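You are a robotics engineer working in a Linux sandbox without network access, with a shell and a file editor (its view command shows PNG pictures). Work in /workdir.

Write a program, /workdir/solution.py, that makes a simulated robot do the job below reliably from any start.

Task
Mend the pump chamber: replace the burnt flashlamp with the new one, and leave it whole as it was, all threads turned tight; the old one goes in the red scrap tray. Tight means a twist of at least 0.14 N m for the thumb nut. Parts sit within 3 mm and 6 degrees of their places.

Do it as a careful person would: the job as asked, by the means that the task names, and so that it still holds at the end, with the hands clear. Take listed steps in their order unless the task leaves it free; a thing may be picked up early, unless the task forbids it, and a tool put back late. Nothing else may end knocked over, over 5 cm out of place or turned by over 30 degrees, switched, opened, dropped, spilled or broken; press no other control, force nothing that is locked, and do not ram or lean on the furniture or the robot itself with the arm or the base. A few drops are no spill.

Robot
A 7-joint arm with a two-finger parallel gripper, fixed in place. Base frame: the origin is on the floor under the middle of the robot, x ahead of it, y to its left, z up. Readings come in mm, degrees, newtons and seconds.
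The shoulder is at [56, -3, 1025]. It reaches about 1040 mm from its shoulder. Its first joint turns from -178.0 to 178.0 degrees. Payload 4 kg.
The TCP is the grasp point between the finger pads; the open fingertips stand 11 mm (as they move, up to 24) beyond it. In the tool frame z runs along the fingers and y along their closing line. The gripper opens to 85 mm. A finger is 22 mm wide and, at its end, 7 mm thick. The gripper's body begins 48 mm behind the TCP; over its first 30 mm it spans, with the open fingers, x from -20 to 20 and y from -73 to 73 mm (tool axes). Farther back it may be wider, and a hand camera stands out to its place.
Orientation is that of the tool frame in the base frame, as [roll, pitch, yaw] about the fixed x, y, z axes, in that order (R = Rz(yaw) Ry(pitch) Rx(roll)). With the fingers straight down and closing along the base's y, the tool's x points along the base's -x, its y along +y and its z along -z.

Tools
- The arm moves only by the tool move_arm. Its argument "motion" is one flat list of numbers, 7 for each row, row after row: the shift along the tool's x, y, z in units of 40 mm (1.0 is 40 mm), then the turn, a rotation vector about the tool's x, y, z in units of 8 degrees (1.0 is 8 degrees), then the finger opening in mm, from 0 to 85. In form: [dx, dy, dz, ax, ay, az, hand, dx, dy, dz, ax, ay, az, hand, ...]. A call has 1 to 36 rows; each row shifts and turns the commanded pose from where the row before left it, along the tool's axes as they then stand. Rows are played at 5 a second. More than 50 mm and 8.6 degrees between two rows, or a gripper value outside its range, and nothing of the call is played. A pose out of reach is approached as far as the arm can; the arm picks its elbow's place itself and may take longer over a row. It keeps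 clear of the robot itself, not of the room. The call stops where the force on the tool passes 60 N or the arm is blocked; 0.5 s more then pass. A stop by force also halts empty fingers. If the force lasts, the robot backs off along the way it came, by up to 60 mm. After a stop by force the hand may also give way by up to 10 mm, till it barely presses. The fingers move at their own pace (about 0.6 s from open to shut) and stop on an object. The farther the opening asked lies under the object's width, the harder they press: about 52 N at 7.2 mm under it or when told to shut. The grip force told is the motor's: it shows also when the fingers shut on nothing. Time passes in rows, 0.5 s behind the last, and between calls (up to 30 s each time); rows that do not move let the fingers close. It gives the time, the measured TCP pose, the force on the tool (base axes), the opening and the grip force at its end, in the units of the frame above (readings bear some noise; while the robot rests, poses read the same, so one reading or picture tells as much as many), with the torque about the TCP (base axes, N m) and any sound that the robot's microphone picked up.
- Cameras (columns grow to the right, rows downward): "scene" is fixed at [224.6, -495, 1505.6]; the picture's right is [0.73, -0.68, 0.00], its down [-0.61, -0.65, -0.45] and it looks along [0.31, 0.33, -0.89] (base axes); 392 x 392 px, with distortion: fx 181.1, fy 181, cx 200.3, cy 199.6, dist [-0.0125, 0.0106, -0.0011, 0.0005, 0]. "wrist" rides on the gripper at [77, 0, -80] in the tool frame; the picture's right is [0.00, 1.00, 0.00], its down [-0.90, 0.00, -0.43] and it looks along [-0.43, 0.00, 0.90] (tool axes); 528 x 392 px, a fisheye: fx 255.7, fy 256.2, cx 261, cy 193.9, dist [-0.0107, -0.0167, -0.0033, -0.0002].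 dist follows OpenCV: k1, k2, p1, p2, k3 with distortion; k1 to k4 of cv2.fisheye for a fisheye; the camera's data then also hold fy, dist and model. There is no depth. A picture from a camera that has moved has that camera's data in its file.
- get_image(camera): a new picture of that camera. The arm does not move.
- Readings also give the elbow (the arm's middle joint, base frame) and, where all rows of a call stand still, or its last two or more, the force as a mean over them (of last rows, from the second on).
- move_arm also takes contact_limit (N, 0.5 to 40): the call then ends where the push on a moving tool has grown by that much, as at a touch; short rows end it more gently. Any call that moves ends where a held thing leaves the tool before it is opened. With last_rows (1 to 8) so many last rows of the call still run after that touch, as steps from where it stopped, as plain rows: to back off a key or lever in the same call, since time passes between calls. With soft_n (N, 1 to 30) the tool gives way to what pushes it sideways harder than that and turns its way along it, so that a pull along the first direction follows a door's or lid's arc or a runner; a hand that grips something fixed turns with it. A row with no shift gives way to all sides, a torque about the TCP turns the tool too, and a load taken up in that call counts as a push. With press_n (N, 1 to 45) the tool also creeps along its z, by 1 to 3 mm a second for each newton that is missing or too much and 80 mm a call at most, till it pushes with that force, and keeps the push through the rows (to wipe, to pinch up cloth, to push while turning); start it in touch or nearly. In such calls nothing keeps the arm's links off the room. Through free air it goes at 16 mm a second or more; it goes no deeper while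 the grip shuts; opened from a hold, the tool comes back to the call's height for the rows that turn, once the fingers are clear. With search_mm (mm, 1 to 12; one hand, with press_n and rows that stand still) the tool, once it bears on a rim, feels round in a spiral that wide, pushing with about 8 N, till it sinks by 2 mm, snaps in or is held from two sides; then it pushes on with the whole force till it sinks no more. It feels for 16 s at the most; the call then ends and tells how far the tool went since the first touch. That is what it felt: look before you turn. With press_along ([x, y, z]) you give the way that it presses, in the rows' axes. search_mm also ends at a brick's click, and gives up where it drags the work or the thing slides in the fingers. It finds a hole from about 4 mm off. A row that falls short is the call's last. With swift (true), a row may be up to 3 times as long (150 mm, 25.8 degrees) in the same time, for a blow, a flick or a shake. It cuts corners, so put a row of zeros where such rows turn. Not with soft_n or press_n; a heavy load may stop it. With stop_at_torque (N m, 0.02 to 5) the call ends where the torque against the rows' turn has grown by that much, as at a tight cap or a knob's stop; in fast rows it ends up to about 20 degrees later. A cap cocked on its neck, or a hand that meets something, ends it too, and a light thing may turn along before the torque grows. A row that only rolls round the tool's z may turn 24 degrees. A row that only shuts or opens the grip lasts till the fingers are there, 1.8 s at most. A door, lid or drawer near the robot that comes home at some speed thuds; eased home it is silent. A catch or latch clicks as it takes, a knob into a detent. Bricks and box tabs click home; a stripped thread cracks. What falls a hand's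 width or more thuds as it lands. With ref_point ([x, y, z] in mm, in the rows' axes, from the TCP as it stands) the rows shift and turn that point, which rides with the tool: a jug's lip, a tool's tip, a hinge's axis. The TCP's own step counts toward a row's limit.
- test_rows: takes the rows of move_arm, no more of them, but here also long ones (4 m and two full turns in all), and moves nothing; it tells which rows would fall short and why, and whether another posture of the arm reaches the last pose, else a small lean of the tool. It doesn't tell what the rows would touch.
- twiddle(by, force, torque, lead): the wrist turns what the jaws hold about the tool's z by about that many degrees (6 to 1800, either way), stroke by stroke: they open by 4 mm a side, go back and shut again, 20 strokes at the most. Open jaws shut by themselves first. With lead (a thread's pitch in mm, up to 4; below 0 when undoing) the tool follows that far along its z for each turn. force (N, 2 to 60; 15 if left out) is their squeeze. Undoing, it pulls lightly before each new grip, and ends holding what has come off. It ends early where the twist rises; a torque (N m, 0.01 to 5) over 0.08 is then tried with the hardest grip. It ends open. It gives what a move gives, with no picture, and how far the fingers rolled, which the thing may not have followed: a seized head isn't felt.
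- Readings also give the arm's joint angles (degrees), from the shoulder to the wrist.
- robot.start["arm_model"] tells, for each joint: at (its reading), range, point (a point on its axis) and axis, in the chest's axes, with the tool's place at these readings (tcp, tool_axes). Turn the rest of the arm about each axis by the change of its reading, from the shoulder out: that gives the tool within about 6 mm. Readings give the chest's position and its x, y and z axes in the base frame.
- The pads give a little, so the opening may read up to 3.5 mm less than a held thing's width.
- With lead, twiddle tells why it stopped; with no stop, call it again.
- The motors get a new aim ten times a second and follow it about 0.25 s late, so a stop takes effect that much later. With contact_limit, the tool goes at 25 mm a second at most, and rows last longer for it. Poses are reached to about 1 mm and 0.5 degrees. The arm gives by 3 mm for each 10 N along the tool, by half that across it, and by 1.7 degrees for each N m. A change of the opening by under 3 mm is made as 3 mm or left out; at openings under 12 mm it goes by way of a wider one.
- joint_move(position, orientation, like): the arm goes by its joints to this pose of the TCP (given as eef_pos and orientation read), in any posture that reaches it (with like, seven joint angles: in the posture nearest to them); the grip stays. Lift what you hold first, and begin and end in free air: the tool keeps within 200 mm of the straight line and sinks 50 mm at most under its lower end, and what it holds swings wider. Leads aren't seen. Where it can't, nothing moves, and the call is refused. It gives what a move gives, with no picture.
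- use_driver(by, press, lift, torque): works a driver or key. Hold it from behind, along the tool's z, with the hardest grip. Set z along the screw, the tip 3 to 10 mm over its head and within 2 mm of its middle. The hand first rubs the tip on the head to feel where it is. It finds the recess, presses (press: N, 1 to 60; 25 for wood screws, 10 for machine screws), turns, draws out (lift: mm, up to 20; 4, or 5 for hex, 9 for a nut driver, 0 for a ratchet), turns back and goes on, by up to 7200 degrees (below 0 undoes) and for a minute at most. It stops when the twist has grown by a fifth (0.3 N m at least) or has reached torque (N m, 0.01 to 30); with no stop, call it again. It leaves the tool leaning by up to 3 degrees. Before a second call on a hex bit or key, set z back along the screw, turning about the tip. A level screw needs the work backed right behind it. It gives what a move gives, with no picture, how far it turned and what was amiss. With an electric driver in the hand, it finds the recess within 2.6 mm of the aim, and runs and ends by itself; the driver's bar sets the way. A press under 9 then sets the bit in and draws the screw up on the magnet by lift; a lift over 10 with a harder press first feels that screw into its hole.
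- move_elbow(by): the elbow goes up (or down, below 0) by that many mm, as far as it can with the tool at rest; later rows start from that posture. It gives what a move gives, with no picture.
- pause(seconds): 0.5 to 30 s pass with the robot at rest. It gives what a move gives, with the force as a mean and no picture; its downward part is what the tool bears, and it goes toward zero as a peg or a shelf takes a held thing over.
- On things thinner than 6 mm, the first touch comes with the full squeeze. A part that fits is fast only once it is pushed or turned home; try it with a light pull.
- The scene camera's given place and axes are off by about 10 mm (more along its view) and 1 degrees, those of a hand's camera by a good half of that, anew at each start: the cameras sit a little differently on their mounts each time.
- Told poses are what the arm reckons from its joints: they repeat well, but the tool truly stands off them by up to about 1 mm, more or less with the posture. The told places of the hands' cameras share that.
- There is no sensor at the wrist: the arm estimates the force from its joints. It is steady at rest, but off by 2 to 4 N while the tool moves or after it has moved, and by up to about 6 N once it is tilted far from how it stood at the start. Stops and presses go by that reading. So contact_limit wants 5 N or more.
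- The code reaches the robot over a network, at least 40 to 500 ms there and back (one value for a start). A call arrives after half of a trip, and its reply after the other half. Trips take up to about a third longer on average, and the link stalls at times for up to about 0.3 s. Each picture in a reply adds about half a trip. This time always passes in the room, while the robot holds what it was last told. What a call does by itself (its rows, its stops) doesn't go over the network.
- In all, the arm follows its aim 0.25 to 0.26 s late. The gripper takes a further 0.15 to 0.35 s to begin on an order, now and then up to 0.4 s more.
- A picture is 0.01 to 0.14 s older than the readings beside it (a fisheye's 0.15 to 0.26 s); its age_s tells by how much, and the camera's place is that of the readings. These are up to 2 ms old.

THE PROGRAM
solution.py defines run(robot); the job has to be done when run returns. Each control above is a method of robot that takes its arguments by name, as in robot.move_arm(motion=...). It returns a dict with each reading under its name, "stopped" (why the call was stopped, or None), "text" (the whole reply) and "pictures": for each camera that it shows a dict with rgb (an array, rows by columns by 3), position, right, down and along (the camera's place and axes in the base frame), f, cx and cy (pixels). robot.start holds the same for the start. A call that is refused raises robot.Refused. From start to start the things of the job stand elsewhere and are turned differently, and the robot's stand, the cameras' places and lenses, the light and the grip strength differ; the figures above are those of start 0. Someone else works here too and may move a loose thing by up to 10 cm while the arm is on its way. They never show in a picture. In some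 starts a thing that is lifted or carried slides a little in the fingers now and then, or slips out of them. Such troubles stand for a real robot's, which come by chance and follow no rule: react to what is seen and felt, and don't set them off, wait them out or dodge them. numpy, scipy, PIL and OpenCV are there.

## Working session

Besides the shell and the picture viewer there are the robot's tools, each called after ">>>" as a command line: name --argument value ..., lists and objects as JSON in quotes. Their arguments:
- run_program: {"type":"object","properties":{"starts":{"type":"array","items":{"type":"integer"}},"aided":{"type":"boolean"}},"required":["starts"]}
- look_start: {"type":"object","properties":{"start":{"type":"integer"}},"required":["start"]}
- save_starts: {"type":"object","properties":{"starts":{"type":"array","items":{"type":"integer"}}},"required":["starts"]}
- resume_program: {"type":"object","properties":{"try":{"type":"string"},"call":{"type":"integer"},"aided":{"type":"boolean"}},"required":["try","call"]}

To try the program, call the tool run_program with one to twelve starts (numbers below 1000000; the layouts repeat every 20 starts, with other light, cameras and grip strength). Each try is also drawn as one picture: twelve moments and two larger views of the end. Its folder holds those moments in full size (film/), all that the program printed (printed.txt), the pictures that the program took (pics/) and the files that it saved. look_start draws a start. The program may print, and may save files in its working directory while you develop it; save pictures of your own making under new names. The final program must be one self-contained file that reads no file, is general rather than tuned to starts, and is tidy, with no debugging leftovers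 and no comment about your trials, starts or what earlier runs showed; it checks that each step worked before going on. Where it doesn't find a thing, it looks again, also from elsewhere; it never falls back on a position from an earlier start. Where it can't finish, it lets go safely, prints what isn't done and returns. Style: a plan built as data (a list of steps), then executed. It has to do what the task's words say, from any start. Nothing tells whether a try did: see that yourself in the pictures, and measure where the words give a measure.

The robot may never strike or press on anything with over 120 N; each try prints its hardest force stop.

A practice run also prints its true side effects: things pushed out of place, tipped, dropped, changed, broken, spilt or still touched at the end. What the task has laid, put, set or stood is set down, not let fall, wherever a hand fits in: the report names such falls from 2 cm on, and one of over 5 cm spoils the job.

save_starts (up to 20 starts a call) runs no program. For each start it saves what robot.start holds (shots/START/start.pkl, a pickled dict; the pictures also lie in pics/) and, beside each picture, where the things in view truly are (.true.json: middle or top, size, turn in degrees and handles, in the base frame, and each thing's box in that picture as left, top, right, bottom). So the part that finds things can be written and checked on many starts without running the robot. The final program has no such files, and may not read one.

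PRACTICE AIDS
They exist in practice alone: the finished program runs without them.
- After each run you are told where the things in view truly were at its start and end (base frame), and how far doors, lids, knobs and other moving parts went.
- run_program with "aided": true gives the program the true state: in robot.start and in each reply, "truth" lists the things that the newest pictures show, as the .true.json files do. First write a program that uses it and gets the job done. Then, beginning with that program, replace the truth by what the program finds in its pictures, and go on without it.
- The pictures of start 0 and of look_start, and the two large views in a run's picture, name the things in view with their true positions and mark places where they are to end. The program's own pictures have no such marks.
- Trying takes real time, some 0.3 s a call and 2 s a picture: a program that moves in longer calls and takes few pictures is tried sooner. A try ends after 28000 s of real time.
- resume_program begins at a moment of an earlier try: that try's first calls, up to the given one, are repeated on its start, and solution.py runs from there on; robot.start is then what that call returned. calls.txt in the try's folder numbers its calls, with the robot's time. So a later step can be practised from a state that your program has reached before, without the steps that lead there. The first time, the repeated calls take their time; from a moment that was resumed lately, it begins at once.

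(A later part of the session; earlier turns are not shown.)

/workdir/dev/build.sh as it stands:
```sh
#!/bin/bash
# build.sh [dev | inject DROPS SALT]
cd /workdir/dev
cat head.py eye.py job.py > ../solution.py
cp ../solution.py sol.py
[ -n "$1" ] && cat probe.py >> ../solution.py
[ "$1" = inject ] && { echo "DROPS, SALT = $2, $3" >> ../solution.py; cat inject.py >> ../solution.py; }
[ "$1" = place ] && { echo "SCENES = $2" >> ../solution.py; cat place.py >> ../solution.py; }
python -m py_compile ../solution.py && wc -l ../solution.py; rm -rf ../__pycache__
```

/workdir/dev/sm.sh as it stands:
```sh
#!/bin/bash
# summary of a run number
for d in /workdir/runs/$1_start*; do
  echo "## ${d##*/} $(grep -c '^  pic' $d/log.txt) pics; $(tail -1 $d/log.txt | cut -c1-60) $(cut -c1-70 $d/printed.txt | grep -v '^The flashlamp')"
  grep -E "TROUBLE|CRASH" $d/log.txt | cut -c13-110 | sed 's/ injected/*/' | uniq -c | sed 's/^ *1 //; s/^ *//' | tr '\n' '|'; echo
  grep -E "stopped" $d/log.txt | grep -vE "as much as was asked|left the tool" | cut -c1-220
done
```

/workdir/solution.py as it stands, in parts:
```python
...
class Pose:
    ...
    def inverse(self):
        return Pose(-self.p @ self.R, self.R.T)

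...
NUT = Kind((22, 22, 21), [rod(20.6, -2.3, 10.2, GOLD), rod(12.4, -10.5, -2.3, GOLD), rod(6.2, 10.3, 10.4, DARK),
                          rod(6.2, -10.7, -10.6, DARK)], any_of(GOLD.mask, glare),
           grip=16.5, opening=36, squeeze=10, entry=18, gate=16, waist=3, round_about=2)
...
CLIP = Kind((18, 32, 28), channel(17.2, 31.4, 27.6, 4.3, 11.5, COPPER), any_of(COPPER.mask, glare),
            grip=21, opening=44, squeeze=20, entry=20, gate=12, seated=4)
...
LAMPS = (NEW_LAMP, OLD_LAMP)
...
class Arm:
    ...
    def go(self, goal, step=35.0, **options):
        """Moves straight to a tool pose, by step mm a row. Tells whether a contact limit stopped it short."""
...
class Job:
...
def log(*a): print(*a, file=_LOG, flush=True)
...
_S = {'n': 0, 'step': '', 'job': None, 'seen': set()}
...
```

>>> run_program --starts '[403,412,413,414,415,416,417,418,419,420,421,422]' --aided true

```text
start 403: the program ran to its end; ended at 1368 s after 387 calls; force stops 0; side effects: none; picture: runs/030_start403/film.png
truly, at the start (base frame, mm): new flashlamp middle [341.0, -405.0, 926.0], turned -87.0 degrees; chamber cover middle [510.0, -110.0, 950.0], turned -90.0 degrees; thumb nut middle [510.0, -11.0, 984.0], turned -90.0 degrees; thumb nut middle [510.0, -209.0, 984.0], turned -90.0 degrees; red scrap tray top [501.0, -427.0, 904.0], turned -114.0 degrees; lamp rest middle [341.0, -405.0, 914.0], turned -87.0 degrees; scrap tray middle [501.0, -427.0, 911.0], turned -114.0 degrees; long steel post middle [620.0, -290.0, 952.0], turned -90.0 degrees
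truly, at the end (base frame, mm): chamber cover middle [510.0, -110.0, 950.0], turned -90.0 degrees; thumb nut middle [510.0, -11.0, 984.0], turned 82.0 degrees; thumb nut middle [510.0, -209.0, 984.0], turned 67.0 degrees; burnt flashlamp middle [501.0, -427.0, 910.0], turned -114.0 degrees; red scrap tray top [501.0, -427.0, 904.0], turned -114.0 degrees; laser safety glasses middle [672.0, -130.0, 925.0], turned -80.0 degrees; lamp rest middle [341.0, -405.0, 914.0], turned -87.0 degrees; long steel post middle [620.0, -290.0, 952.0], turned -90.0 degrees
truly, parts that move: laser power knob turns from 0 (shut) to 270 (open) degrees: 135 at the start, 135 to 135 on the way, 135 at the end; laser switch turns from 0 (shut) to 90 (open) degrees: 0 at the start, 0 to 0 on the way, 0 at the end; post holder thumbscrew turns from 0 (shut) to 360 (open) degrees: 0 at the start, 0 to 0 on the way, 0 at the end
The flashlamp is replaced, the chamber is whole and the burnt lamp lies in the scrap tray.

start 412: the program ran to its end; ended at 1450 s after 397 calls; force stops 0; side effects: none; picture: runs/030_start412/film.png
truly, at the start (base frame, mm): new flashlamp middle [533.0, -176.0, 926.0], turned -84.0 degrees; chamber cover middle [660.0, 90.0, 950.0], turned -90.0 degrees; thumb nut middle [660.0, 189.0, 984.0], turned -90.0 degrees; thumb nut middle [660.0, -9.0, 984.0], turned -90.0 degrees; red scrap tray top [671.0, -185.0, 904.0], turned -91.0 degrees; lamp rest middle [533.0, -176.0, 914.0], turned -84.0 degrees; scrap tray middle [671.0, -185.0, 911.0], turned -91.0 degrees
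truly, at the end (base frame, mm): chamber cover middle [660.0, 90.0, 950.0], turned -90.0 degrees; thumb nut middle [660.0, 189.0, 984.0], turned 79.0 degrees; thumb nut middle [660.0, -9.0, 984.0], turned 68.0 degrees; burnt flashlamp middle [671.0, -187.0, 910.0], turned -90.0 degrees; red scrap tray top [671.0, -185.0, 904.0], turned -91.0 degrees; lamp rest middle [533.0, -176.0, 914.0], turned -84.0 degrees; laser safety glasses middle [822.0, 70.0, 925.0], turned -80.0 degrees; long steel post middle [770.0, -90.0, 952.0], turned -90.0 degrees; scrap tray middle [671.0, -185.0, 911.0], turned -91.0 degrees
truly, parts that move: laser power knob turns from 0 (shut) to 270 (open) degrees: 135 at the start, 135 to 135 on the way, 135 at the end; laser switch turns from 0 (shut) to 90 (open) degrees: 0 at the start, 0 to 0 on the way, 0 at the end; post holder thumbscrew turns from 0 (shut) to 360 (open) degrees: 0 at the start, 0 to 0 on the way, 0 at the end
The flashlamp is replaced, the chamber is whole and the burnt lamp lies in the scrap tray.

start 413: the program ran to its end; ended at 1443 s after 383 calls; force stops 0; side effects: none; picture: runs/030_start413/film.png
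truly, at the start (base frame, mm): new flashlamp middle [419.0, -366.0, 926.0], turned -95.0 degrees; chamber cover middle [560.0, -110.0, 950.0], turned -90.0 degrees; thumb nut middle [560.0, -11.0, 984.0], turned -90.0 degrees; thumb nut middle [560.0, -209.0, 984.0], turned -90.0 degrees; red scrap tray top [588.0, -405.0, 904.0], turned -91.0 degrees; lamp rest middle [419.0, -366.0, 914.0], turned -95.0 degrees; laser safety glasses middle [722.0, -130.0, 925.0], turned -80.0 degrees; long steel post middle [670.0, -290.0, 952.0], turned -90.0 degrees
truly, at the end (base frame, mm): chamber cover middle [560.0, -110.0, 950.0], turned -90.0 degrees; thumb nut middle [560.0, -11.0, 984.0], turned 73.0 degrees; thumb nut middle [560.0, -209.0, 984.0], turned 67.0 degrees; burnt flashlamp middle [588.0, -405.0, 910.0], turned -91.0 degrees; red scrap tray top [588.0, -405.0, 904.0], turned -91.0 degrees; lamp rest middle [419.0, -366.0, 914.0], turned -95.0 degrees; laser safety glasses middle [722.0, -130.0, 925.0], turned -80.0 degrees; long steel post middle [670.0, -290.0, 952.0], turned -90.0 degrees
truly, parts that move: laser power knob turns from 0 (shut) to 270 (open) degrees: 135 at the start, 135 to 135 on the way, 135 at the end; laser switch turns from 0 (shut) to 90 (open) degrees: 0 at the start, 0 to 0 on the way, 0 at the end; post holder thumbscrew turns from 0 (shut) to 360 (open) degrees: 0 at the start, 0 to 0 on the way, 0 at the end
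The flashlamp is replaced, the chamber is whole and the burnt lamp lies in the scrap tray.

start 414: the program ran to its end; ended at 1406 s after 388 calls; force stops 0; side effects: none; picture: runs/030_start414/film.png
truly, at the start (base frame, mm): new flashlamp middle [388.0, -261.0, 926.0], turned -93.0 degrees; chamber cover middle [510.0, 40.0, 950.0], turned -90.0 degrees; thumb nut middle [510.0, 139.0, 984.0], turned -90.0 degrees; red scrap tray top [516.0, -276.0, 904.0], turned -71.0 degrees; lamp rest middle [388.0, -261.0, 914.0], turned -93.0 degrees; scrap tray middle [516.0, -276.0, 911.0], turned -71.0 degrees; long steel post middle [620.0, -140.0, 952.0], turned -90.0 degrees
truly, at the end (base frame, mm): chamber cover middle [509.0, 39.0, 950.0], turned -90.0 degrees; thumb nut middle [510.0, 139.0, 984.0], turned 75.0 degrees; thumb nut middle [510.0, -59.0, 984.0], turned 75.0 degrees; burnt flashlamp middle [517.0, -276.0, 910.0], turned -71.0 degrees; red scrap tray top [516.0, -276.0, 904.0], turned -71.0 degrees; lamp rest middle [388.0, -261.0, 914.0], turned -93.0 degrees; laser safety glasses middle [672.0, 20.0, 925.0], turned -80.0 degrees; long steel post middle [620.0, -140.0, 952.0], turned -90.0 degrees; scrap tray middle [516.0, -276.0, 911.0], turned -71.0 degrees
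truly, parts that move: laser power knob turns from 0 (shut) to 270 (open) degrees: 135 at the start, 135 to 135 on the way, 135 at the end; laser switch turns from 0 (shut) to 90 (open) degrees: 0 at the start, 0 to 0 on the way, 0 at the end; post holder thumbscrew turns from 0 (shut) to 360 (open) degrees: 0 at the start, 0 to 0 on the way, 0 at the end; filter wheel turns from 0 (shut) to 270 (open) degrees: 0 at the start, 0 to 0 on the way, 0 at the end
The flashlamp is replaced, the chamber is whole and the burnt lamp lies in the scrap tray.

start 415: the program ran to its end; ended at 1302 s after 371 calls; force stops 0; side effects: none; picture: runs/030_start415/film.png
truly, at the start (base frame, mm): new flashlamp middle [320.0, -201.0, 926.0], turned -86.0 degrees; chamber cover middle [460.0, 90.0, 950.0], turned -90.0 degrees; thumb nut middle [460.0, 189.0, 984.0], turned -90.0 degrees; thumb nut middle [460.0, -9.0, 984.0], turned -90.0 degrees; red scrap tray top [483.0, -202.0, 904.0], turned 81.0 degrees; long steel post middle [570.0, -90.0, 952.0], turned -90.0 degrees; laser safety glasses middle [622.0, 70.0, 925.0], turned -80.0 degrees; lamp rest middle [320.0, -201.0, 914.0], turned -86.0 degrees; scrap tray middle [483.0, -202.0, 911.0], turned 81.0 degrees; short steel post middle [640.0, -130.0, 940.0], turned -90.0 degrees; grey glass filter middle [650.0, -221.0, 931.0], turned -90.0 degrees; red glass filter middle [650.0, -256.0, 931.0], turned -90.0 degrees; filter rack middle [650.0, -250.0, 913.0], turned -90.0 degrees
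truly, at the end (base frame, mm): chamber cover middle [461.0, 90.0, 950.0], turned -90.0 degrees; thumb nut middle [460.0, 189.0, 984.0], turned 82.0 degrees; thumb nut middle [460.0, -9.0, 984.0], turned 69.0 degrees; burnt flashlamp middle [485.0, -204.0, 910.0], turned -99.0 degrees; red scrap tray top [483.0, -202.0, 904.0], turned 81.0 degrees; laser safety glasses middle [622.0, 70.0, 925.0], turned -80.0 degrees; lamp rest middle [320.0, -200.0, 914.0], turned -86.0 degrees; long steel post middle [570.0, -90.0, 952.0], turned -90.0 degrees; scrap tray middle [483.0, -202.0, 911.0], turned 81.0 degrees
truly, parts that move: laser power knob turns from 0 (shut) to 270 (open) degrees: 135 at the start, 135 to 135 on the way, 135 at the end; laser switch turns from 0 (shut) to 90 (open) degrees: 0 at the start, 0 to 0 on the way, 0 at the end; filter wheel turns from 0 (shut) to 270 (open) degrees: 0 at the start, 0 to 0 on the way, 0 at the end; post holder thumbscrew turns from 0 (shut) to 360 (open) degrees: 0 at the start, 0 to 0 on the way, 0 at the end
The flashlamp is replaced, the chamber is whole and the burnt lamp lies in the scrap tray.

start 416: the program ran to its end; ended at 1395 s after 384 calls; force stops 0; side effects: none; picture: runs/030_start416/film.png
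truly, at the start (base frame, mm): new flashlamp middle [398.0, -240.0, 926.0], turned -87.0 degrees; chamber cover middle [510.0, 40.0, 950.0], turned -90.0 degrees; thumb nut middle [510.0, 139.0, 984.0], turned -90.0 degrees; thumb nut middle [510.0, -59.0, 984.0], turned -90.0 degrees; red scrap tray top [536.0, -236.0, 904.0], turned -101.0 degrees; lamp rest middle [398.0, -240.0, 914.0], turned -87.0 degrees; long steel post middle [620.0, -140.0, 952.0], turned -90.0 degrees; laser safety glasses middle [672.0, 20.0, 925.0], turned -80.0 degrees; scrap tray middle [536.0, -236.0, 911.0], turned -101.0 degrees; short steel post middle [690.0, -180.0, 940.0], turned -90.0 degrees
truly, at the end (base frame, mm): chamber cover middle [510.0, 40.0, 950.0], turned -90.0 degrees; thumb nut middle [510.0, 139.0, 984.0], turned 76.0 degrees; thumb nut middle [510.0, -59.0, 984.0], turned 66.0 degrees; burnt flashlamp middle [536.0, -237.0, 910.0], turned -101.0 degrees; red scrap tray top [536.0, -236.0, 904.0], turned -101.0 degrees; lamp rest middle [398.0, -240.0, 914.0], turned -87.0 degrees; laser safety glasses middle [672.0, 20.0, 925.0], turned -80.0 degrees; long steel post middle [620.0, -140.0, 952.0], turned -90.0 degrees; scrap tray middle [536.0, -236.0, 911.0], turned -101.0 degrees
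truly, parts that move: laser power knob turns from 0 (shut) to 270 (open) degrees: 135 at the start, 135 to 135 on the way, 135 at the end; laser switch turns from 0 (shut) to 90 (open) degrees: 0 at the start, 0 to 0 on the way, 0 at the end; post holder thumbscrew turns from 0 (shut) to 360 (open) degrees: 0 at the start, 0 to 0 on the way, 0 at the end
The flashlamp is replaced, the chamber is whole and the burnt lamp lies in the scrap tray.

start 417: the program ran to its end; ended at 1472 s after 420 calls; force stops 0; side effects: none; picture: runs/030_start417/film.png
truly, at the start (base frame, mm): new flashlamp middle [520.0, -269.0, 926.0], turned -90.0 degrees; chamber cover middle [660.0, -10.0, 950.0], turned -90.0 degrees; thumb nut middle [660.0, 89.0, 984.0], turned -90.0 degrees; thumb nut middle [660.0, -109.0, 984.0], turned -90.0 degrees; red scrap tray top [642.0, -286.0, 904.0], turned -109.0 degrees; lamp rest middle [520.0, -269.0, 914.0], turned -90.0 degrees
truly, at the end (base frame, mm): chamber cover middle [660.0, -11.0, 950.0], turned -90.0 degrees; thumb nut middle [660.0, 89.0, 984.0], turned 83.0 degrees; thumb nut middle [660.0, -109.0, 984.0], turned 54.0 degrees; burnt flashlamp middle [643.0, -286.0, 910.0], turned -109.0 degrees; red scrap tray top [642.0, -286.0, 904.0], turned -109.0 degrees; lamp rest middle [520.0, -269.0, 914.0], turned -89.0 degrees; laser safety glasses middle [822.0, -30.0, 925.0], turned -80.0 degrees; scrap tray middle [642.0, -286.0, 911.0], turned -109.0 degrees; long steel post middle [770.0, -190.0, 952.0], turned -90.0 degrees
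truly, parts that move: laser power knob turns from 0 (shut) to 270 (open) degrees: 135 at the start, 135 to 135 on the way, 135 at the end; laser switch turns from 0 (shut) to 90 (open) degrees: 0 at the start, 0 to 0 on the way, 0 at the end; post holder thumbscrew turns from 0 (shut) to 360 (open) degrees: 0 at the start, 0 to 0 on the way, 0 at the end
The flashlamp is replaced, the chamber is whole and the burnt lamp lies in the scrap tray.

start 418: the program ran to its end; ended at 1492 s after 373 calls; force stops 0; side effects: none; picture: runs/030_start418/film.png
truly, at the start (base frame, mm): new flashlamp middle [484.0, -381.0, 926.0], turned -67.0 degrees; chamber cover middle [610.0, -60.0, 950.0], turned -90.0 degrees; thumb nut middle [610.0, 39.0, 984.0], turned -90.0 degrees; thumb nut middle [610.0, -159.0, 984.0], turned -90.0 degrees; red scrap tray top [643.0, -335.0, 904.0], turned -93.0 degrees
truly, at the end (base frame, mm): chamber cover middle [610.0, -60.0, 950.0], turned -90.0 degrees; thumb nut middle [610.0, 39.0, 984.0], turned 75.0 degrees; thumb nut middle [610.0, -159.0, 984.0], turned 64.0 degrees; burnt flashlamp middle [646.0, -335.0, 910.0], turned -94.0 degrees; red scrap tray top [644.0, -335.0, 904.0], turned -93.0 degrees; laser safety glasses middle [772.0, -80.0, 925.0], turned -80.0 degrees; lamp rest middle [484.0, -381.0, 914.0], turned -67.0 degrees; long steel post middle [720.0, -240.0, 952.0], turned -90.0 degrees; scrap tray middle [644.0, -335.0, 911.0], turned -93.0 degrees
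truly, parts that move: laser power knob turns from 0 (shut) to 270 (open) degrees: 135 at the start, 135 to 135 on the way, 135 at the end; laser switch turns from 0 (shut) to 90 (open) degrees: 0 at the start, 0 to 0 on the way, 0 at the end; post holder thumbscrew turns from 0 (shut) to 360 (open) degrees: 0 at the start, 0 to 0 on the way, 0 at the end
The flashlamp is replaced, the chamber is whole and the burnt lamp lies in the scrap tray.

start 419: the program ran to its end; ended at 1309 s after 385 calls; force stops 0; side effects: none; picture: runs/030_start419/film.png
truly, at the start (base frame, mm): new flashlamp middle [423.0, -255.0, 926.0], turned -101.0 degrees; chamber cover middle [560.0, 40.0, 950.0], turned -90.0 degrees; thumb nut middle [560.0, 139.0, 984.0], turned -90.0 degrees; red scrap tray top [568.0, -242.0, 904.0], turned -82.0 degrees; laser safety glasses middle [722.0, 20.0, 925.0], turned -80.0 degrees; lamp rest middle [423.0, -255.0, 914.0], turned -101.0 degrees; long steel post middle [670.0, -140.0, 952.0], turned -90.0 degrees
truly, at the end (base frame, mm): chamber cover middle [560.0, 40.0, 950.0], turned -90.0 degrees; thumb nut middle [560.0, 139.0, 984.0], turned 92.0 degrees; thumb nut middle [560.0, -59.0, 984.0], turned 68.0 degrees; burnt flashlamp middle [569.0, -241.0, 910.0], turned -82.0 degrees; red scrap tray top [568.0, -242.0, 904.0], turned -82.0 degrees; lamp rest middle [423.0, -255.0, 914.0], turned -101.0 degrees; laser safety glasses middle [722.0, 20.0, 925.0], turned -80.0 degrees; long steel post middle [670.0, -140.0, 952.0], turned -90.0 degrees; scrap tray middle [568.0, -242.0, 911.0], turned -82.0 degrees
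truly, parts that move: laser power knob turns from 0 (shut) to 270 (open) degrees: 135 at the start, 135 to 135 on the way, 135 at the end; laser switch turns from 0 (shut) to 90 (open) degrees: 0 at the start, 0 to 0 on the way, 0 at the end; filter wheel turns from 0 (shut) to 270 (open) degrees: 0 at the start, 0 to 0 on the way, 0 at the end; post holder thumbscrew turns from 0 (shut) to 360 (open) degrees: 0 at the start, 0 to 0 on the way, 0 at the end; polariser lever turns from 0 (shut) to 90 (open) degrees: 0 at the start, 0 to 0 on the way, 0 at the end
The flashlamp is replaced, the chamber is whole and the burnt lamp lies in the scrap tray.

start 420: the program ran to its end; ended at 1426 s after 389 calls; force stops 0; side effects: none; picture: runs/030_start420/film.png
truly, at the start (base frame, mm): new flashlamp middle [416.0, -298.0, 926.0], turned -89.0 degrees; chamber cover middle [560.0, -10.0, 950.0], turned -90.0 degrees; thumb nut middle [560.0, 89.0, 984.0], turned -90.0 degrees; thumb nut middle [560.0, -109.0, 984.0], turned -90.0 degrees; red scrap tray top [541.0, -300.0, 904.0], turned -69.0 degrees; laser safety glasses middle [722.0, -30.0, 925.0], turned -80.0 degrees; lamp rest middle [416.0, -298.0, 914.0], turned -89.0 degrees; long steel post middle [670.0, -190.0, 952.0], turned -90.0 degrees; scrap tray middle [541.0, -300.0, 911.0], turned -69.0 degrees
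truly, at the end (base frame, mm): chamber cover middle [560.0, -9.0, 950.0], turned -90.0 degrees; thumb nut middle [560.0, 89.0, 984.0], turned 72.0 degrees; thumb nut middle [560.0, -109.0, 984.0], turned 69.0 degrees; burnt flashlamp middle [541.0, -298.0, 910.0], turned -69.0 degrees; red scrap tray top [541.0, -300.0, 904.0], turned -69.0 degrees; lamp rest middle [416.0, -298.0, 914.0], turned -89.0 degrees; laser safety glasses middle [722.0, -30.0, 925.0], turned -80.0 degrees; long steel post middle [670.0, -190.0, 952.0], turned -90.0 degrees; scrap tray middle [541.0, -300.0, 911.0], turned -69.0 degrees
truly, parts that move: laser power knob turns from 0 (shut) to 270 (open) degrees: 135 at the start, 135 to 135 on the way, 135 at the end; laser switch turns from 0 (shut) to 90 (open) degrees: 0 at the start, 0 to 0 on the way, 0 at the end; filter wheel turns from 0 (shut) to 270 (open) degrees: 0 at the start, 0 to 0 on the way, 0 at the end; post holder thumbscrew turns from 0 (shut) to 360 (open) degrees: 0 at the start, 0 to 0 on the way, 0 at the end
The flashlamp is replaced, the chamber is whole and the burnt lamp lies in the scrap tray.

start 421: the program ran to its end; ended at 1545 s after 549 calls; force stops 0; side effects: none; picture: runs/030_start421/film.png
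truly, at the start (base frame, mm): new flashlamp middle [469.0, -378.0, 926.0], turned -104.0 degrees; chamber cover middle [610.0, -60.0, 950.0], turned -90.0 degrees; thumb nut middle [610.0, -159.0, 984.0], turned -90.0 degrees; red scrap tray top [608.0, -372.0, 904.0], turned -76.0 degrees; lamp rest middle [469.0, -378.0, 914.0], turned -104.0 degrees; scrap tray middle [608.0, -372.0, 911.0], turned -76.0 degrees
truly, at the end (base frame, mm): chamber cover middle [610.0, -61.0, 950.0], turned -90.0 degrees; thumb nut middle [610.0, 39.0, 984.0], turned 79.0 degrees; thumb nut middle [610.0, -159.0, 984.0], turned 68.0 degrees; burnt flashlamp middle [609.0, -372.0, 910.0], turned -76.0 degrees; red scrap tray top [608.0, -372.0, 904.0], turned -76.0 degrees; laser safety glasses middle [772.0, -80.0, 925.0], turned -80.0 degrees; lamp rest middle [468.0, -378.0, 914.0], turned -104.0 degrees; long steel post middle [720.0, -240.0, 952.0], turned -90.0 degrees
truly, parts that move: laser power knob turns from 0 (shut) to 270 (open) degrees: 135 at the start, 135 to 135 on the way, 135 at the end; laser switch turns from 0 (shut) to 90 (open) degrees: 0 at the start, 0 to 0 on the way, 0 at the end; filter wheel turns from 0 (shut) to 270 (open) degrees: 0 at the start, 0 to 0 on the way, 0 at the end; post holder thumbscrew turns from 0 (shut) to 360 (open) degrees: 0 at the start, 0 to 0 on the way, 0 at the end
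The flashlamp is replaced, the chamber is whole and the burnt lamp lies in the scrap tray.

start 422: the program ran to its end; ended at 1338 s after 398 calls; force stops 0; side effects: none; picture: runs/030_start422/film.png
truly, at the start (base frame, mm): new flashlamp middle [603.0, -370.0, 926.0], turned -115.0 degrees; chamber cover middle [610.0, -110.0, 950.0], turned -90.0 degrees; thumb nut middle [610.0, -11.0, 984.0], turned -90.0 degrees; thumb nut middle [610.0, -209.0, 984.0], turned -90.0 degrees; red scrap tray top [502.0, -106.0, 905.0], turned 73.0 degrees
truly, at the end (base frame, mm): chamber cover middle [610.0, -110.0, 950.0], turned -90.0 degrees; thumb nut middle [610.0, -11.0, 984.0], turned 80.0 degrees; thumb nut middle [610.0, -209.0, 984.0], turned 71.0 degrees; burnt flashlamp middle [503.0, -106.0, 911.0], turned -107.0 degrees; red scrap tray top [502.0, -106.0, 905.0], turned 73.0 degrees; scrap tray middle [502.0, -106.0, 912.0], turned 73.0 degrees; laser safety glasses middle [772.0, -130.0, 925.0], turned -80.0 degrees; lamp rest middle [603.0, -370.0, 914.0], turned -115.0 degrees; long steel post middle [720.0, -290.0, 952.0], turned -90.0 degrees
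truly, parts that move: laser power knob turns from 0 (shut) to 270 (open) degrees: 135 at the start, 135 to 135 on the way, 135 at the end; laser switch turns from 0 (shut) to 90 (open) degrees: 0 at the start, 0 to 0 on the way, 0 at the end; post holder thumbscrew turns from 0 (shut) to 360 (open) degrees: 0 at the start, 0 to 0 on the way, 0 at the end
The flashlamp is replaced, the chamber is whole and the burnt lamp lies in the scrap tray.
```

```bash
cd /workdir && dev/sm.sh 030; awk '/STEP put_on-leftnut/{f=1} /STEP put_on-rightnut/{f=0} f' runs/030_start419/log.txt | grep -E "truth|twiddle|turn_nut|TOUCH" | cut -c1-420
```

```text
## 030_start403 124 pics; END 

## 030_start412 130 pics; END 

## 030_start413 122 pics; END 

## 030_start414 124 pics; END 

## 030_start415 122 pics; END 

## 030_start416 122 pics; END 

## 030_start417 136 pics; END 

## 030_start418 123 pics; END 

## 030_start419 122 pics; END 

## 030_start420 126 pics; END 

## 030_start421 170 pics; END 
take_off-cover it slipped out of the fingers|scrap-burntlamp it slipped out of the fingers|put_on-cover it slipped out of the fingers|
## 030_start422 126 pics; END 

        truth ('thumb nut', (430.0, -123.0, 911.0), 105.0, 0)
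        truth ('thumb nut', (560.0, 140.0, 1018.0), 105.0, 0)
  TOUCH put_on-leftnut h 0.4 off aim [-0.6 0.2] off seat [-0.6 0.2]
    put_on.screw_down.turn_nut 920.9 [559.7 138.9 1005.8] [179.4 0.0 -179.9] F [1 -0 1] w 32.1 0.0  ['fingers rolled: 810.0', 'strokes: 6']
    put_on.screw_down.turn_nut 980.1 [560.8 139.1 1003.4] [-180.0 0.8 179.9] F [-0 0 -0] w 32.1 0.0  ['fingers rolled: 720.0', 'strokes: 5']
    put_on.screw_down.turn_nut 1045.4 [559.7 139.3 1002.6] [-179.8 -0.7 -41.3] F [-0 -0 -0] w 32.1 0.1 the twist at the wrist rose to the torque asked for ['fingers rolled: 630.0', 'strokes: 6']
    put_on.screw_down.turn_nut 1057.0 [559.6 139.6 1002.4] [-179.9 -0.7 -45.4] F [0 -2 -0] w 32.1 0.0 the twist at the wrist rose to the torque asked for ['fingers rolled: 1.0', 'strokes: 2']
        truth ('thumb nut', (560.0, 139.0, 984.0), 92.0, 0)
```

```bash
cd /workdir && awk '/STEP put_on-leftnut/{f=1} /STEP put_on-rightnut/{f=0} f' runs/030_start403/log.txt | grep -vE "^  pic" | cut -c1-170 | head -50
```

```text
=== STEP put_on-leftnut
    fetch.reach_for.travel.cross_to 879.9 [511.0 -109.2 1037.0] [-179.8 -0.1 -89.9] F [1 1 0] w 72.4 0.1  
    fetch.reach_for.travel.cross_to 882.2 [450.7 -318.9 1037.0] [179.7 -0.1 -90.4] F [-0 2 0] w 72.4 0.0  
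    fetch.reach_for.travel.set_fingers 883.8 [451.0 -318.5 1037.1] [179.7 -0.2 -90.4] F [0 1 0] w 36.3 0.1  
    fetch.reach_for.travel.go 885.1 [451.9 -319.3 992.8] [-179.8 0.0 -89.9] F [-1 2 0] w 36.3 0.0  
  fit fetch.reach_for.take_stock.fit share 0.93 step [-0.4 0.1 -0.0 0.0 0.0 0.0] at [479.6 -278.1 911.3] yaw 90.1 
  fit approach.there.confirm.fit share 0.97 step [-0.6 0.4 -0.0 0.0 0.0 0.0] at [450.7 -319.3 911.3] yaw 89.8 
    fetch.reach_for.approach.go 888.3 [449.9 -319.0 957.1] [-179.9 0.0 -90.3] F [-0 1 3] w 36.3 0.1  
  fit approach.there.confirm.fit share 1.00 step [-0.1 -0.2 0.1 0.0 0.0 0.0] at [451.0 -319.5 911.3] yaw 89.8 
    fetch.reach_for.approach.go 890.8 [451.3 -319.2 927.6] [-179.9 0.0 -90.3] F [1 1 2] w 36.3 0.0  
  fit reach_for.approach.confirm.fit share 0.94 step [-0.1 0.3 0.0 0.0 0.0 0.0] at [450.7 -319.6 911.3] yaw 89.8 
    fetch.reach_for.pick_up.set_fingers 892.5 [451.4 -319.1 928.0] [179.7 -0.2 -90.3] F [-0 -0 2] w 22.0 42.7  
        truth ('thumb nut', (451.0, -319.0, 911.0), 91.0, 0)
  fit fetch.reach_for.pick_up.fit share 0.54 step [-0.3 -0.3 -0.0 0.0 0.0 0.0] at [451.6 -319.9 911.3] yaw 89.7 
    fetch.reach_for.pick_up.go 894.1 [451.5 -319.5 937.7] [179.7 -0.2 -90.3] F [1 -0 -1] w 22.0 42.4  
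    put_on.insert.cross_to 895.5 [451.1 -319.2 957.4] [179.7 -0.2 -90.3] F [-0 2 -0] w 22.0 42.6  
    put_on.insert.cross_to 903.0 [509.9 -10.4 1035.4] [180.0 0.0 -89.8] F [-1 2 -1] w 22.0 42.5  
        truth ('thumb nut', (509.0, -11.0, 1018.0), 92.0, 0)
  fit insert.check_load.seen.fit share 0.60 step [0.2 0.1 0.0 0.0 1.7 -0.0] at [510.1 -10.9 1018.7] yaw 90.2 
    put_on.insert.go 904.9 [510.6 -10.1 1027.2] [180.0 0.0 -89.8] F [0 0 2] w 22.0 42.8  
    put_on.insert.line_up.go 906.0 [510.1 -9.4 1026.8] [-179.9 -0.4 -90.2] F [-1 0 1] w 22.0 42.3  
    put_on.insert.line_up.go 907.1 [510.5 -10.3 1026.2] [-180.0 -0.1 -89.9] F [0 2 0] w 22.0 42.2  
    put_on.insert.line_up.go 908.2 [510.0 -9.2 1026.8] [-180.0 -0.2 -89.8] F [1 1 0] w 22.0 43.1  
    put_on.insert.lower_onto.sink 911.3 [510.5 -10.1 1008.1] [-180.0 -0.1 -89.9] F [-0 1 1] w 22.0 42.5 stopped in row 12: the force on the tool changed by as much as was
  TOUCH put_on-leftnut h 0.6 off aim [-0.4 -0.1] off seat [-0.4 -0.1]
    put_on.screw_down.turn_nut 971.0 [510.7 -10.7 1006.6] [179.6 -0.6 -160.1] F [-1 2 1] w 32.3 0.1  ['fingers rolled: 790.0', 'strokes: 5']
    put_on.screw_down.turn_nut 1032.7 [510.6 -11.2 1005.4] [179.2 -0.5 149.4] F [-0 2 -1] w 32.3 0.0  ['fingers rolled: 770.0', 'strokes: 5']
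    put_on.screw_down.turn_nut 1098.2 [510.5 -10.9 1004.9] [-179.6 1.4 -51.2] F [-0 0 1] w 33.2 0.0 the twist at the wrist rose to the torque asked for ['fingers rolled: 
    put_on.screw_down.turn_nut 1110.1 [510.5 -10.7 1004.9] [-179.8 1.4 -54.2] F [1 1 0] w 32.3 0.1 the twist at the wrist rose to the torque asked for ['fingers rolled: 2
    put_on.screw_down.set_fingers 1111.5 [510.5 -10.7 1004.9] [-179.8 1.4 -54.2] F [1 1 0] w 36.3 0.0  
    put_on.screw_down.go 1113.2 [510.0 -10.5 1040.0] [-179.8 1.4 -54.2] F [-0 0 -1] w 36.3 0.1  
    put_on.is_seated.travel.cross_to 1115.1 [511.5 -10.3 1051.1] [180.0 0.2 -89.6] F [-0 1 1] w 36.3 0.0  
        truth ('thumb nut', (510.0, -11.0, 984.0), 82.0, 0)
  fit put_on.is_seated.fit share 0.57 step [-0.2 0.0 -0.5 0.7 0.4 -0.0] at [510.7 -10.7 984.2] yaw 90.0 
```

```bash
cd /workdir && cat dev/place.py | head -40; cat > dev/slide.py <<'E'

# ======== dev: staged slides (the part is taken shallow, the program is told it is held as usual)
_pick0, _check0 = Job.pick_up, Job.check_load
_rng = np.random.default_rng(int(abs(np.float64(0) + SALT)))
_done = set()
def _pick(self, part, grasp):
    key = _S['step']
    _S['blind'] = False
    if 'rng' not in _S: _S['rng'] = np.random.default_rng([SALT, int(abs(self.chamber.p[0] * 1000 + self.tray.p[1] * 77))])
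    rng = _S['rng']
    stage = grasp.plain and key not in _done and part.kind not in LAMPS and not (part.in_chamber and part.kind in (NUT, CLIP)) and rng.random() < 0.5
    _done.add(key)
    if not stage: return _pick0(self, part, grasp)
    dz = rng.uniform(7, 13) if part.kind is NUT else rng.uniform(6, 12); dx = rng.uniform(-5, 5)
    self.arm.go(self.arm.tool @ Pose([dx, 0, -dz]), step=5)
    _pick0(self, part, grasp)
    self.in_hand = grasp.pose.inverse()
    _S['blind'] = rng.random() < 0.3
    log('!!! TROUBLE', key, 'staged slide dz %.0f dx %.0f' % (dz, dx), 'BLIND' * _S['blind'])
Job.pick_up = _pick
def _check(self):
    before = self.in_hand
    _check0(self)
    if _S.get('blind'): self.in_hand = before
Job.check_load = _check
E
grep -q slide dev/build.sh || sed -i 's|^python -m py_compile|[ "$1" = slide ] \&\& { echo "SALT = $2" >> ../solution.py; cat slide.py >> ../solution.py; }\npython -m py_compile|' dev/build.sh; dev/build.sh slide 1
```

```text
# ======== dev: parts let go at chosen places (never in the final program)
_I = {}
_cross0 = Job.cross_to
def _cross(self, goal):
    if 'plan' not in _I:
        rng = np.random.default_rng(int(self.arm.robot.start['pictures']['wrist']['rgb'].astype(int).sum()))
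        _I['plan'] = {step: spots[int(rng.integers(len(spots)))] for step, spots in SCENES.items()}; log('INJECT PLAN', _I['plan'])
    if self.held and _S['step'] in _I['plan']:
        frame, x, y, yaw, height = _I['plan'].pop(_S['step'])
        base = {'c': self.chamber, 't': self.tray}[frame] @ Pose([x, y, 0], yawed(yaw))
        if base.R[:, 0] @ (self.arm.tool @ self.in_hand).R[:, 0] < 0: base = base.nudged([0, 0, 0, 0, 0, 180])
        pose = Pose([*base.p[:2], self.bench + height + self.held.kind.size[2] / 2], base.R)
        _cross0(self, self.tool_for(pose)); self.arm.go(self.tool_for(pose), step=6, contact_limit=7)
        squeeze = self.arm.opening
        self.arm.set_fingers(min(self.arm.width + 8, 85)); self.arm.go(self.arm.tool.raised(30)); self.arm.set_fingers(squeeze)
        log('!!! INJECTED', _S['step'], _f(pose.p)); raise Dropped('injected')
    return _cross0(self, goal)
Job.cross_to = _cross
1811 ../solution.py
```

>>> run_program --starts '[430,431,432,433,434,435,436,437]' --aided true

```text
start 430: the program ran to its end; ended at 1683 s after 631 calls; force stops 0; side effects: none; picture: runs/031_start430/film.png
truly, at the start (base frame, mm): new flashlamp middle [484.0, -289.0, 926.0], turned -65.0 degrees; chamber cover middle [560.0, -10.0, 950.0], turned -90.0 degrees; thumb nut middle [560.0, 89.0, 984.0], turned -90.0 degrees; thumb nut middle [560.0, -109.0, 984.0], turned -90.0 degrees; red scrap tray top [432.0, -18.0, 905.0], turned -91.0 degrees; scrap tray middle [432.0, -18.0, 912.0], turned -91.0 degrees; lamp rest middle [484.0, -289.0, 914.0], turned -65.0 degrees; laser safety glasses middle [722.0, -30.0, 925.0], turned -80.0 degrees; long steel post middle [670.0, -190.0, 952.0], turned -90.0 degrees
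truly, at the end (base frame, mm): chamber cover middle [560.0, -9.0, 950.0], turned -90.0 degrees; thumb nut middle [560.0, 89.0, 984.0], turned 85.0 degrees; thumb nut middle [560.0, -109.0, 984.0], turned 70.0 degrees; burnt flashlamp middle [431.0, -4.0, 911.0], turned -89.0 degrees; red scrap tray top [431.0, -3.0, 905.0], turned -89.0 degrees; scrap tray middle [431.0, -3.0, 912.0], turned -89.0 degrees; lamp rest middle [484.0, -289.0, 914.0], turned -65.0 degrees; laser safety glasses middle [722.0, -30.0, 925.0], turned -80.0 degrees; long steel post middle [670.0, -190.0, 952.0], turned -90.0 degrees
truly, parts that move: laser power knob turns from 0 (shut) to 270 (open) degrees: 135 at the start, 135 to 135 on the way, 135 at the end; laser switch turns from 0 (shut) to 90 (open) degrees: 0 at the start, 0 to 0 on the way, 0 at the end; post holder thumbscrew turns from 0 (shut) to 360 (open) degrees: 0 at the start, 0 to 0 on the way, 0 at the end
The flashlamp is replaced, the chamber is whole and the burnt lamp lies in the scrap tray.

start 431: the program ran to its end; ended at 1615 s after 582 calls; force stops 0; side effects: none; picture: runs/031_start431/film.png
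truly, at the start (base frame, mm): new flashlamp middle [536.0, -306.0, 926.0], turned -107.0 degrees; chamber cover middle [660.0, -10.0, 950.0], turned -90.0 degrees; thumb nut middle [660.0, 89.0, 984.0], turned -90.0 degrees; thumb nut middle [660.0, -109.0, 984.0], turned -90.0 degrees; red scrap tray top [685.0, -301.0, 904.0], turned -87.0 degrees
truly, at the end (base frame, mm): chamber cover middle [660.0, -10.0, 950.0], turned -90.0 degrees; thumb nut middle [660.0, 89.0, 984.0], turned 79.0 degrees; thumb nut middle [660.0, -109.0, 984.0], turned 63.0 degrees; burnt flashlamp middle [685.0, -302.0, 910.0], turned -87.0 degrees; red scrap tray top [685.0, -301.0, 904.0], turned -87.0 degrees; lamp rest middle [536.0, -306.0, 914.0], turned -107.0 degrees; laser safety glasses middle [822.0, -30.0, 925.0], turned -80.0 degrees; long steel post middle [770.0, -190.0, 952.0], turned -90.0 degrees; scrap tray middle [685.0, -301.0, 911.0], turned -87.0 degrees
truly, parts that move: laser power knob turns from 0 (shut) to 270 (open) degrees: 135 at the start, 135 to 135 on the way, 135 at the end; laser switch turns from 0 (shut) to 90 (open) degrees: 0 at the start, 0 to 0 on the way, 0 at the end; filter wheel turns from 0 (shut) to 270 (open) degrees: 0 at the start, 0 to 0 on the way, 0 at the end; polariser lever turns from 0 (shut) to 90 (open) degrees: 0 at the start, 0 to 0 on the way, 0 at the end; post holder thumbscrew turns from 0 (shut) to 360 (open) degrees: 0 at the start, 0 to 0 on the way, 0 at the end
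The flashlamp is replaced, the chamber is whole and the burnt lamp lies in the scrap tray.

start 432: the program ran to its end; ended at 1541 s after 473 calls; force stops 0; side effects: none; picture: runs/031_start432/film.png
truly, at the start (base frame, mm): new flashlamp middle [533.0, -176.0, 926.0], turned -84.0 degrees; chamber cover middle [660.0, 90.0, 950.0], turned -90.0 degrees; thumb nut middle [660.0, 189.0, 984.0], turned -90.0 degrees; red scrap tray top [671.0, -185.0, 904.0], turned -91.0 degrees
truly, at the end (base frame, mm): chamber cover middle [661.0, 89.0, 950.0], turned -90.0 degrees; thumb nut middle [660.0, 189.0, 984.0], turned 78.0 degrees; thumb nut middle [660.0, -9.0, 984.0], turned 68.0 degrees; burnt flashlamp middle [673.0, -183.0, 910.0], turned -90.0 degrees; red scrap tray top [671.0, -185.0, 904.0], turned -91.0 degrees; lamp rest middle [533.0, -176.0, 914.0], turned -84.0 degrees; laser safety glasses middle [822.0, 70.0, 925.0], turned -80.0 degrees; long steel post middle [770.0, -90.0, 952.0], turned -90.0 degrees; scrap tray middle [671.0, -185.0, 911.0], turned -91.0 degrees
truly, parts that move: laser power knob turns from 0 (shut) to 270 (open) degrees: 135 at the start, 135 to 135 on the way, 135 at the end; laser switch turns from 0 (shut) to 90 (open) degrees: 0 at the start, 0 to 0 on the way, 0 at the end; filter wheel turns from 0 (shut) to 270 (open) degrees: 0 at the start, 0 to 0 on the way, 0 at the end; post holder thumbscrew turns from 0 (shut) to 360 (open) degrees: 0 at the start, 0 to 0 on the way, 0 at the end
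The flashlamp is replaced, the chamber is whole and the burnt lamp lies in the scrap tray.

start 433: the program ran to its end; ended at 1791 s after 649 calls; force stops 0; side effects: none; picture: runs/031_start433/film.png
truly, at the start (base frame, mm): new flashlamp middle [419.0, -366.0, 926.0], turned -95.0 degrees; chamber cover middle [560.0, -110.0, 950.0], turned -90.0 degrees; thumb nut middle [560.0, -11.0, 984.0], turned -90.0 degrees; thumb nut middle [560.0, -209.0, 984.0], turned -90.0 degrees; red scrap tray top [588.0, -405.0, 904.0], turned -91.0 degrees; laser safety glasses middle [722.0, -130.0, 925.0], turned -80.0 degrees
truly, at the end (base frame, mm): chamber cover middle [560.0, -110.0, 950.0], turned -90.0 degrees; thumb nut middle [560.0, -11.0, 984.0], turned -148.0 degrees; thumb nut middle [560.0, -209.0, 984.0], turned 65.0 degrees; burnt flashlamp middle [590.0, -404.0, 910.0], turned -91.0 degrees; red scrap tray top [589.0, -405.0, 904.0], turned -91.0 degrees; lamp rest middle [420.0, -366.0, 914.0], turned -95.0 degrees; laser safety glasses middle [722.0, -130.0, 925.0], turned -80.0 degrees; long steel post middle [670.0, -290.0, 952.0], turned -90.0 degrees
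truly, parts that move: laser power knob turns from 0 (shut) to 270 (open) degrees: 135 at the start, 135 to 135 on the way, 135 at the end; laser switch turns from 0 (shut) to 90 (open) degrees: 0 at the start, 0 to 0 on the way, 0 at the end; post holder thumbscrew turns from 0 (shut) to 360 (open) degrees: 0 at the start, 0 to 0 on the way, 0 at the end
The flashlamp is replaced, the chamber is whole and the burnt lamp lies in the scrap tray.

start 434: the program ran to its end; ended at 1428 s after 420 calls; force stops 0; side effects: none; picture: runs/031_start434/film.png
truly, at the start (base frame, mm): new flashlamp middle [388.0, -261.0, 926.0], turned -93.0 degrees; chamber cover middle [510.0, 40.0, 950.0], turned -90.0 degrees; thumb nut middle [510.0, 139.0, 984.0], turned -90.0 degrees; thumb nut middle [510.0, -59.0, 984.0], turned -90.0 degrees; red scrap tray top [516.0, -276.0, 904.0], turned -71.0 degrees; laser safety glasses middle [672.0, 20.0, 925.0], turned -80.0 degrees; long steel post middle [620.0, -140.0, 952.0], turned -90.0 degrees; lamp rest middle [388.0, -261.0, 914.0], turned -93.0 degrees
truly, at the end (base frame, mm): chamber cover middle [510.0, 40.0, 950.0], turned -90.0 degrees; thumb nut middle [510.0, 139.0, 984.0], turned 88.0 degrees; thumb nut middle [510.0, -59.0, 984.0], turned 69.0 degrees; burnt flashlamp middle [516.0, -275.0, 910.0], turned -71.0 degrees; red scrap tray top [516.0, -276.0, 904.0], turned -71.0 degrees; laser safety glasses middle [672.0, 20.0, 925.0], turned -80.0 degrees; lamp rest middle [388.0, -261.0, 914.0], turned -93.0 degrees; long steel post middle [620.0, -140.0, 952.0], turned -90.0 degrees; scrap tray middle [516.0, -276.0, 911.0], turned -71.0 degrees
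truly, parts that move: laser power knob turns from 0 (shut) to 270 (open) degrees: 135 at the start, 135 to 135 on the way, 135 at the end; laser switch turns from 0 (shut) to 90 (open) degrees: 0 at the start, 0 to 0 on the way, 0 at the end; filter wheel turns from 0 (shut) to 270 (open) degrees: 0 at the start, 0 to 0 on the way, 0 at the end; post holder thumbscrew turns from 0 (shut) to 360 (open) degrees: 0 at the start, 0 to 0 on the way, 0 at the end; polariser lever turns from 0 (shut) to 90 (open) degrees: 0 at the start, 0 to 0 on the way, 0 at the end
The flashlamp is replaced, the chamber is whole and the burnt lamp lies in the scrap tray.

start 435: the program ran to its end; ended at 1896 s after 638 calls; force stops 0; side effects: none; picture: runs/031_start435/film.png
truly, at the start (base frame, mm): new flashlamp middle [320.0, -201.0, 926.0], turned -86.0 degrees; chamber cover middle [460.0, 90.0, 950.0], turned -90.0 degrees; thumb nut middle [460.0, 189.0, 984.0], turned -90.0 degrees; thumb nut middle [460.0, -9.0, 984.0], turned -90.0 degrees; red scrap tray top [483.0, -202.0, 904.0], turned 81.0 degrees; laser safety glasses middle [622.0, 70.0, 925.0], turned -80.0 degrees; long steel post middle [570.0, -90.0, 952.0], turned -90.0 degrees
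truly, at the end (base frame, mm): chamber cover middle [460.0, 90.0, 950.0], turned -90.0 degrees; thumb nut middle [460.0, 189.0, 984.0], turned 75.0 degrees; thumb nut middle [460.0, -9.0, 984.0], turned 64.0 degrees; burnt flashlamp middle [484.0, -201.0, 910.0], turned -99.0 degrees; red scrap tray top [483.0, -202.0, 904.0], turned 81.0 degrees; laser safety glasses middle [622.0, 70.0, 925.0], turned -80.0 degrees; lamp rest middle [320.0, -200.0, 914.0], turned -86.0 degrees; long steel post middle [570.0, -90.0, 952.0], turned -90.0 degrees; scrap tray middle [483.0, -202.0, 911.0], turned 81.0 degrees
truly, parts that move: laser power knob turns from 0 (shut) to 270 (open) degrees: 135 at the start, 135 to 135 on the way, 135 at the end; laser switch turns from 0 (shut) to 90 (open) degrees: 0 at the start, 0 to 0 on the way, 0 at the end; filter wheel turns from 0 (shut) to 270 (open) degrees: 0 at the start, 0 to 0 on the way, 0 at the end; post holder thumbscrew turns from 0 (shut) to 360 (open) degrees: 0 at the start, 0 to 0 on the way, 0 at the end
The flashlamp is replaced, the chamber is whole and the burnt lamp lies in the scrap tray.

start 436: the program ran to its end; ended at 1711 s after 664 calls; force stops 0; side effects: none; picture: runs/031_start436/film.png
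truly, at the start (base frame, mm): new flashlamp middle [398.0, -240.0, 926.0], turned -87.0 degrees; chamber cover middle [510.0, 40.0, 950.0], turned -90.0 degrees; thumb nut middle [510.0, 139.0, 984.0], turned -90.0 degrees; thumb nut middle [510.0, -59.0, 984.0], turned -90.0 degrees; red scrap tray top [536.0, -236.0, 904.0], turned -101.0 degrees; laser safety glasses middle [672.0, 20.0, 925.0], turned -80.0 degrees; long steel post middle [620.0, -140.0, 952.0], turned -90.0 degrees; lamp rest middle [398.0, -240.0, 914.0], turned -87.0 degrees; scrap tray middle [536.0, -236.0, 911.0], turned -101.0 degrees; short steel post middle [690.0, -180.0, 940.0], turned -90.0 degrees
truly, at the end (base frame, mm): chamber cover middle [510.0, 40.0, 950.0], turned -90.0 degrees; thumb nut middle [510.0, 139.0, 984.0], turned 81.0 degrees; thumb nut middle [510.0, -59.0, 984.0], turned 68.0 degrees; burnt flashlamp middle [536.0, -236.0, 910.0], turned -101.0 degrees; red scrap tray top [536.0, -236.0, 904.0], turned -101.0 degrees; lamp rest middle [398.0, -240.0, 914.0], turned -87.0 degrees; laser safety glasses middle [672.0, 20.0, 925.0], turned -80.0 degrees; long steel post middle [620.0, -140.0, 952.0], turned -90.0 degrees; scrap tray middle [536.0, -236.0, 911.0], turned -101.0 degrees
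truly, parts that move: laser power knob turns from 0 (shut) to 270 (open) degrees: 135 at the start, 135 to 135 on the way, 135 at the end; laser switch turns from 0 (shut) to 90 (open) degrees: 0 at the start, 0 to 0 on the way, 0 at the end; filter wheel turns from 0 (shut) to 270 (open) degrees: 0 at the start, 0 to 0 on the way, 0 at the end; post holder thumbscrew turns from 0 (shut) to 360 (open) degrees: 0 at the start, 0 to 0 on the way, 0 at the end
The flashlamp is replaced, the chamber is whole and the burnt lamp lies in the scrap tray.

start 437: the program ran to its end; ended at 1679 s after 482 calls; force stops 0; side effects: none; picture: runs/031_start437/film.png
truly, at the start (base frame, mm): new flashlamp middle [520.0, -269.0, 926.0], turned -90.0 degrees; chamber cover middle [660.0, -10.0, 950.0], turned -90.0 degrees; thumb nut middle [660.0, 89.0, 984.0], turned -90.0 degrees; thumb nut middle [660.0, -109.0, 984.0], turned -90.0 degrees; red scrap tray top [642.0, -286.0, 904.0], turned -109.0 degrees
truly, at the end (base frame, mm): chamber cover middle [660.0, -10.0, 950.0], turned -90.0 degrees; thumb nut middle [660.0, 89.0, 984.0], turned 33.0 degrees; thumb nut middle [660.0, -109.0, 984.0], turned 68.0 degrees; burnt flashlamp middle [658.0, -298.0, 910.0], turned -100.0 degrees; red scrap tray top [656.0, -298.0, 904.0], turned -100.0 degrees; lamp rest middle [520.0, -269.0, 914.0], turned -90.0 degrees; laser safety glasses middle [822.0, -30.0, 925.0], turned -80.0 degrees; long steel post middle [770.0, -190.0, 952.0], turned -90.0 degrees; scrap tray middle [656.0, -298.0, 911.0], turned -100.0 degrees
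truly, parts that move: laser power knob turns from 0 (shut) to 270 (open) degrees: 135 at the start, 135 to 135 on the way, 135 at the end; laser switch turns from 0 (shut) to 90 (open) degrees: 0 at the start, 0 to 0 on the way, 0 at the end; filter wheel turns from 0 (shut) to 270 (open) degrees: 0 at the start, 0 to 0 on the way, 0 at the end; post holder thumbscrew turns from 0 (shut) to 360 (open) degrees: 0 at the start, 0 to 0 on the way, 0 at the end
The flashlamp is replaced, the chamber is whole and the burnt lamp lies in the scrap tray.
```

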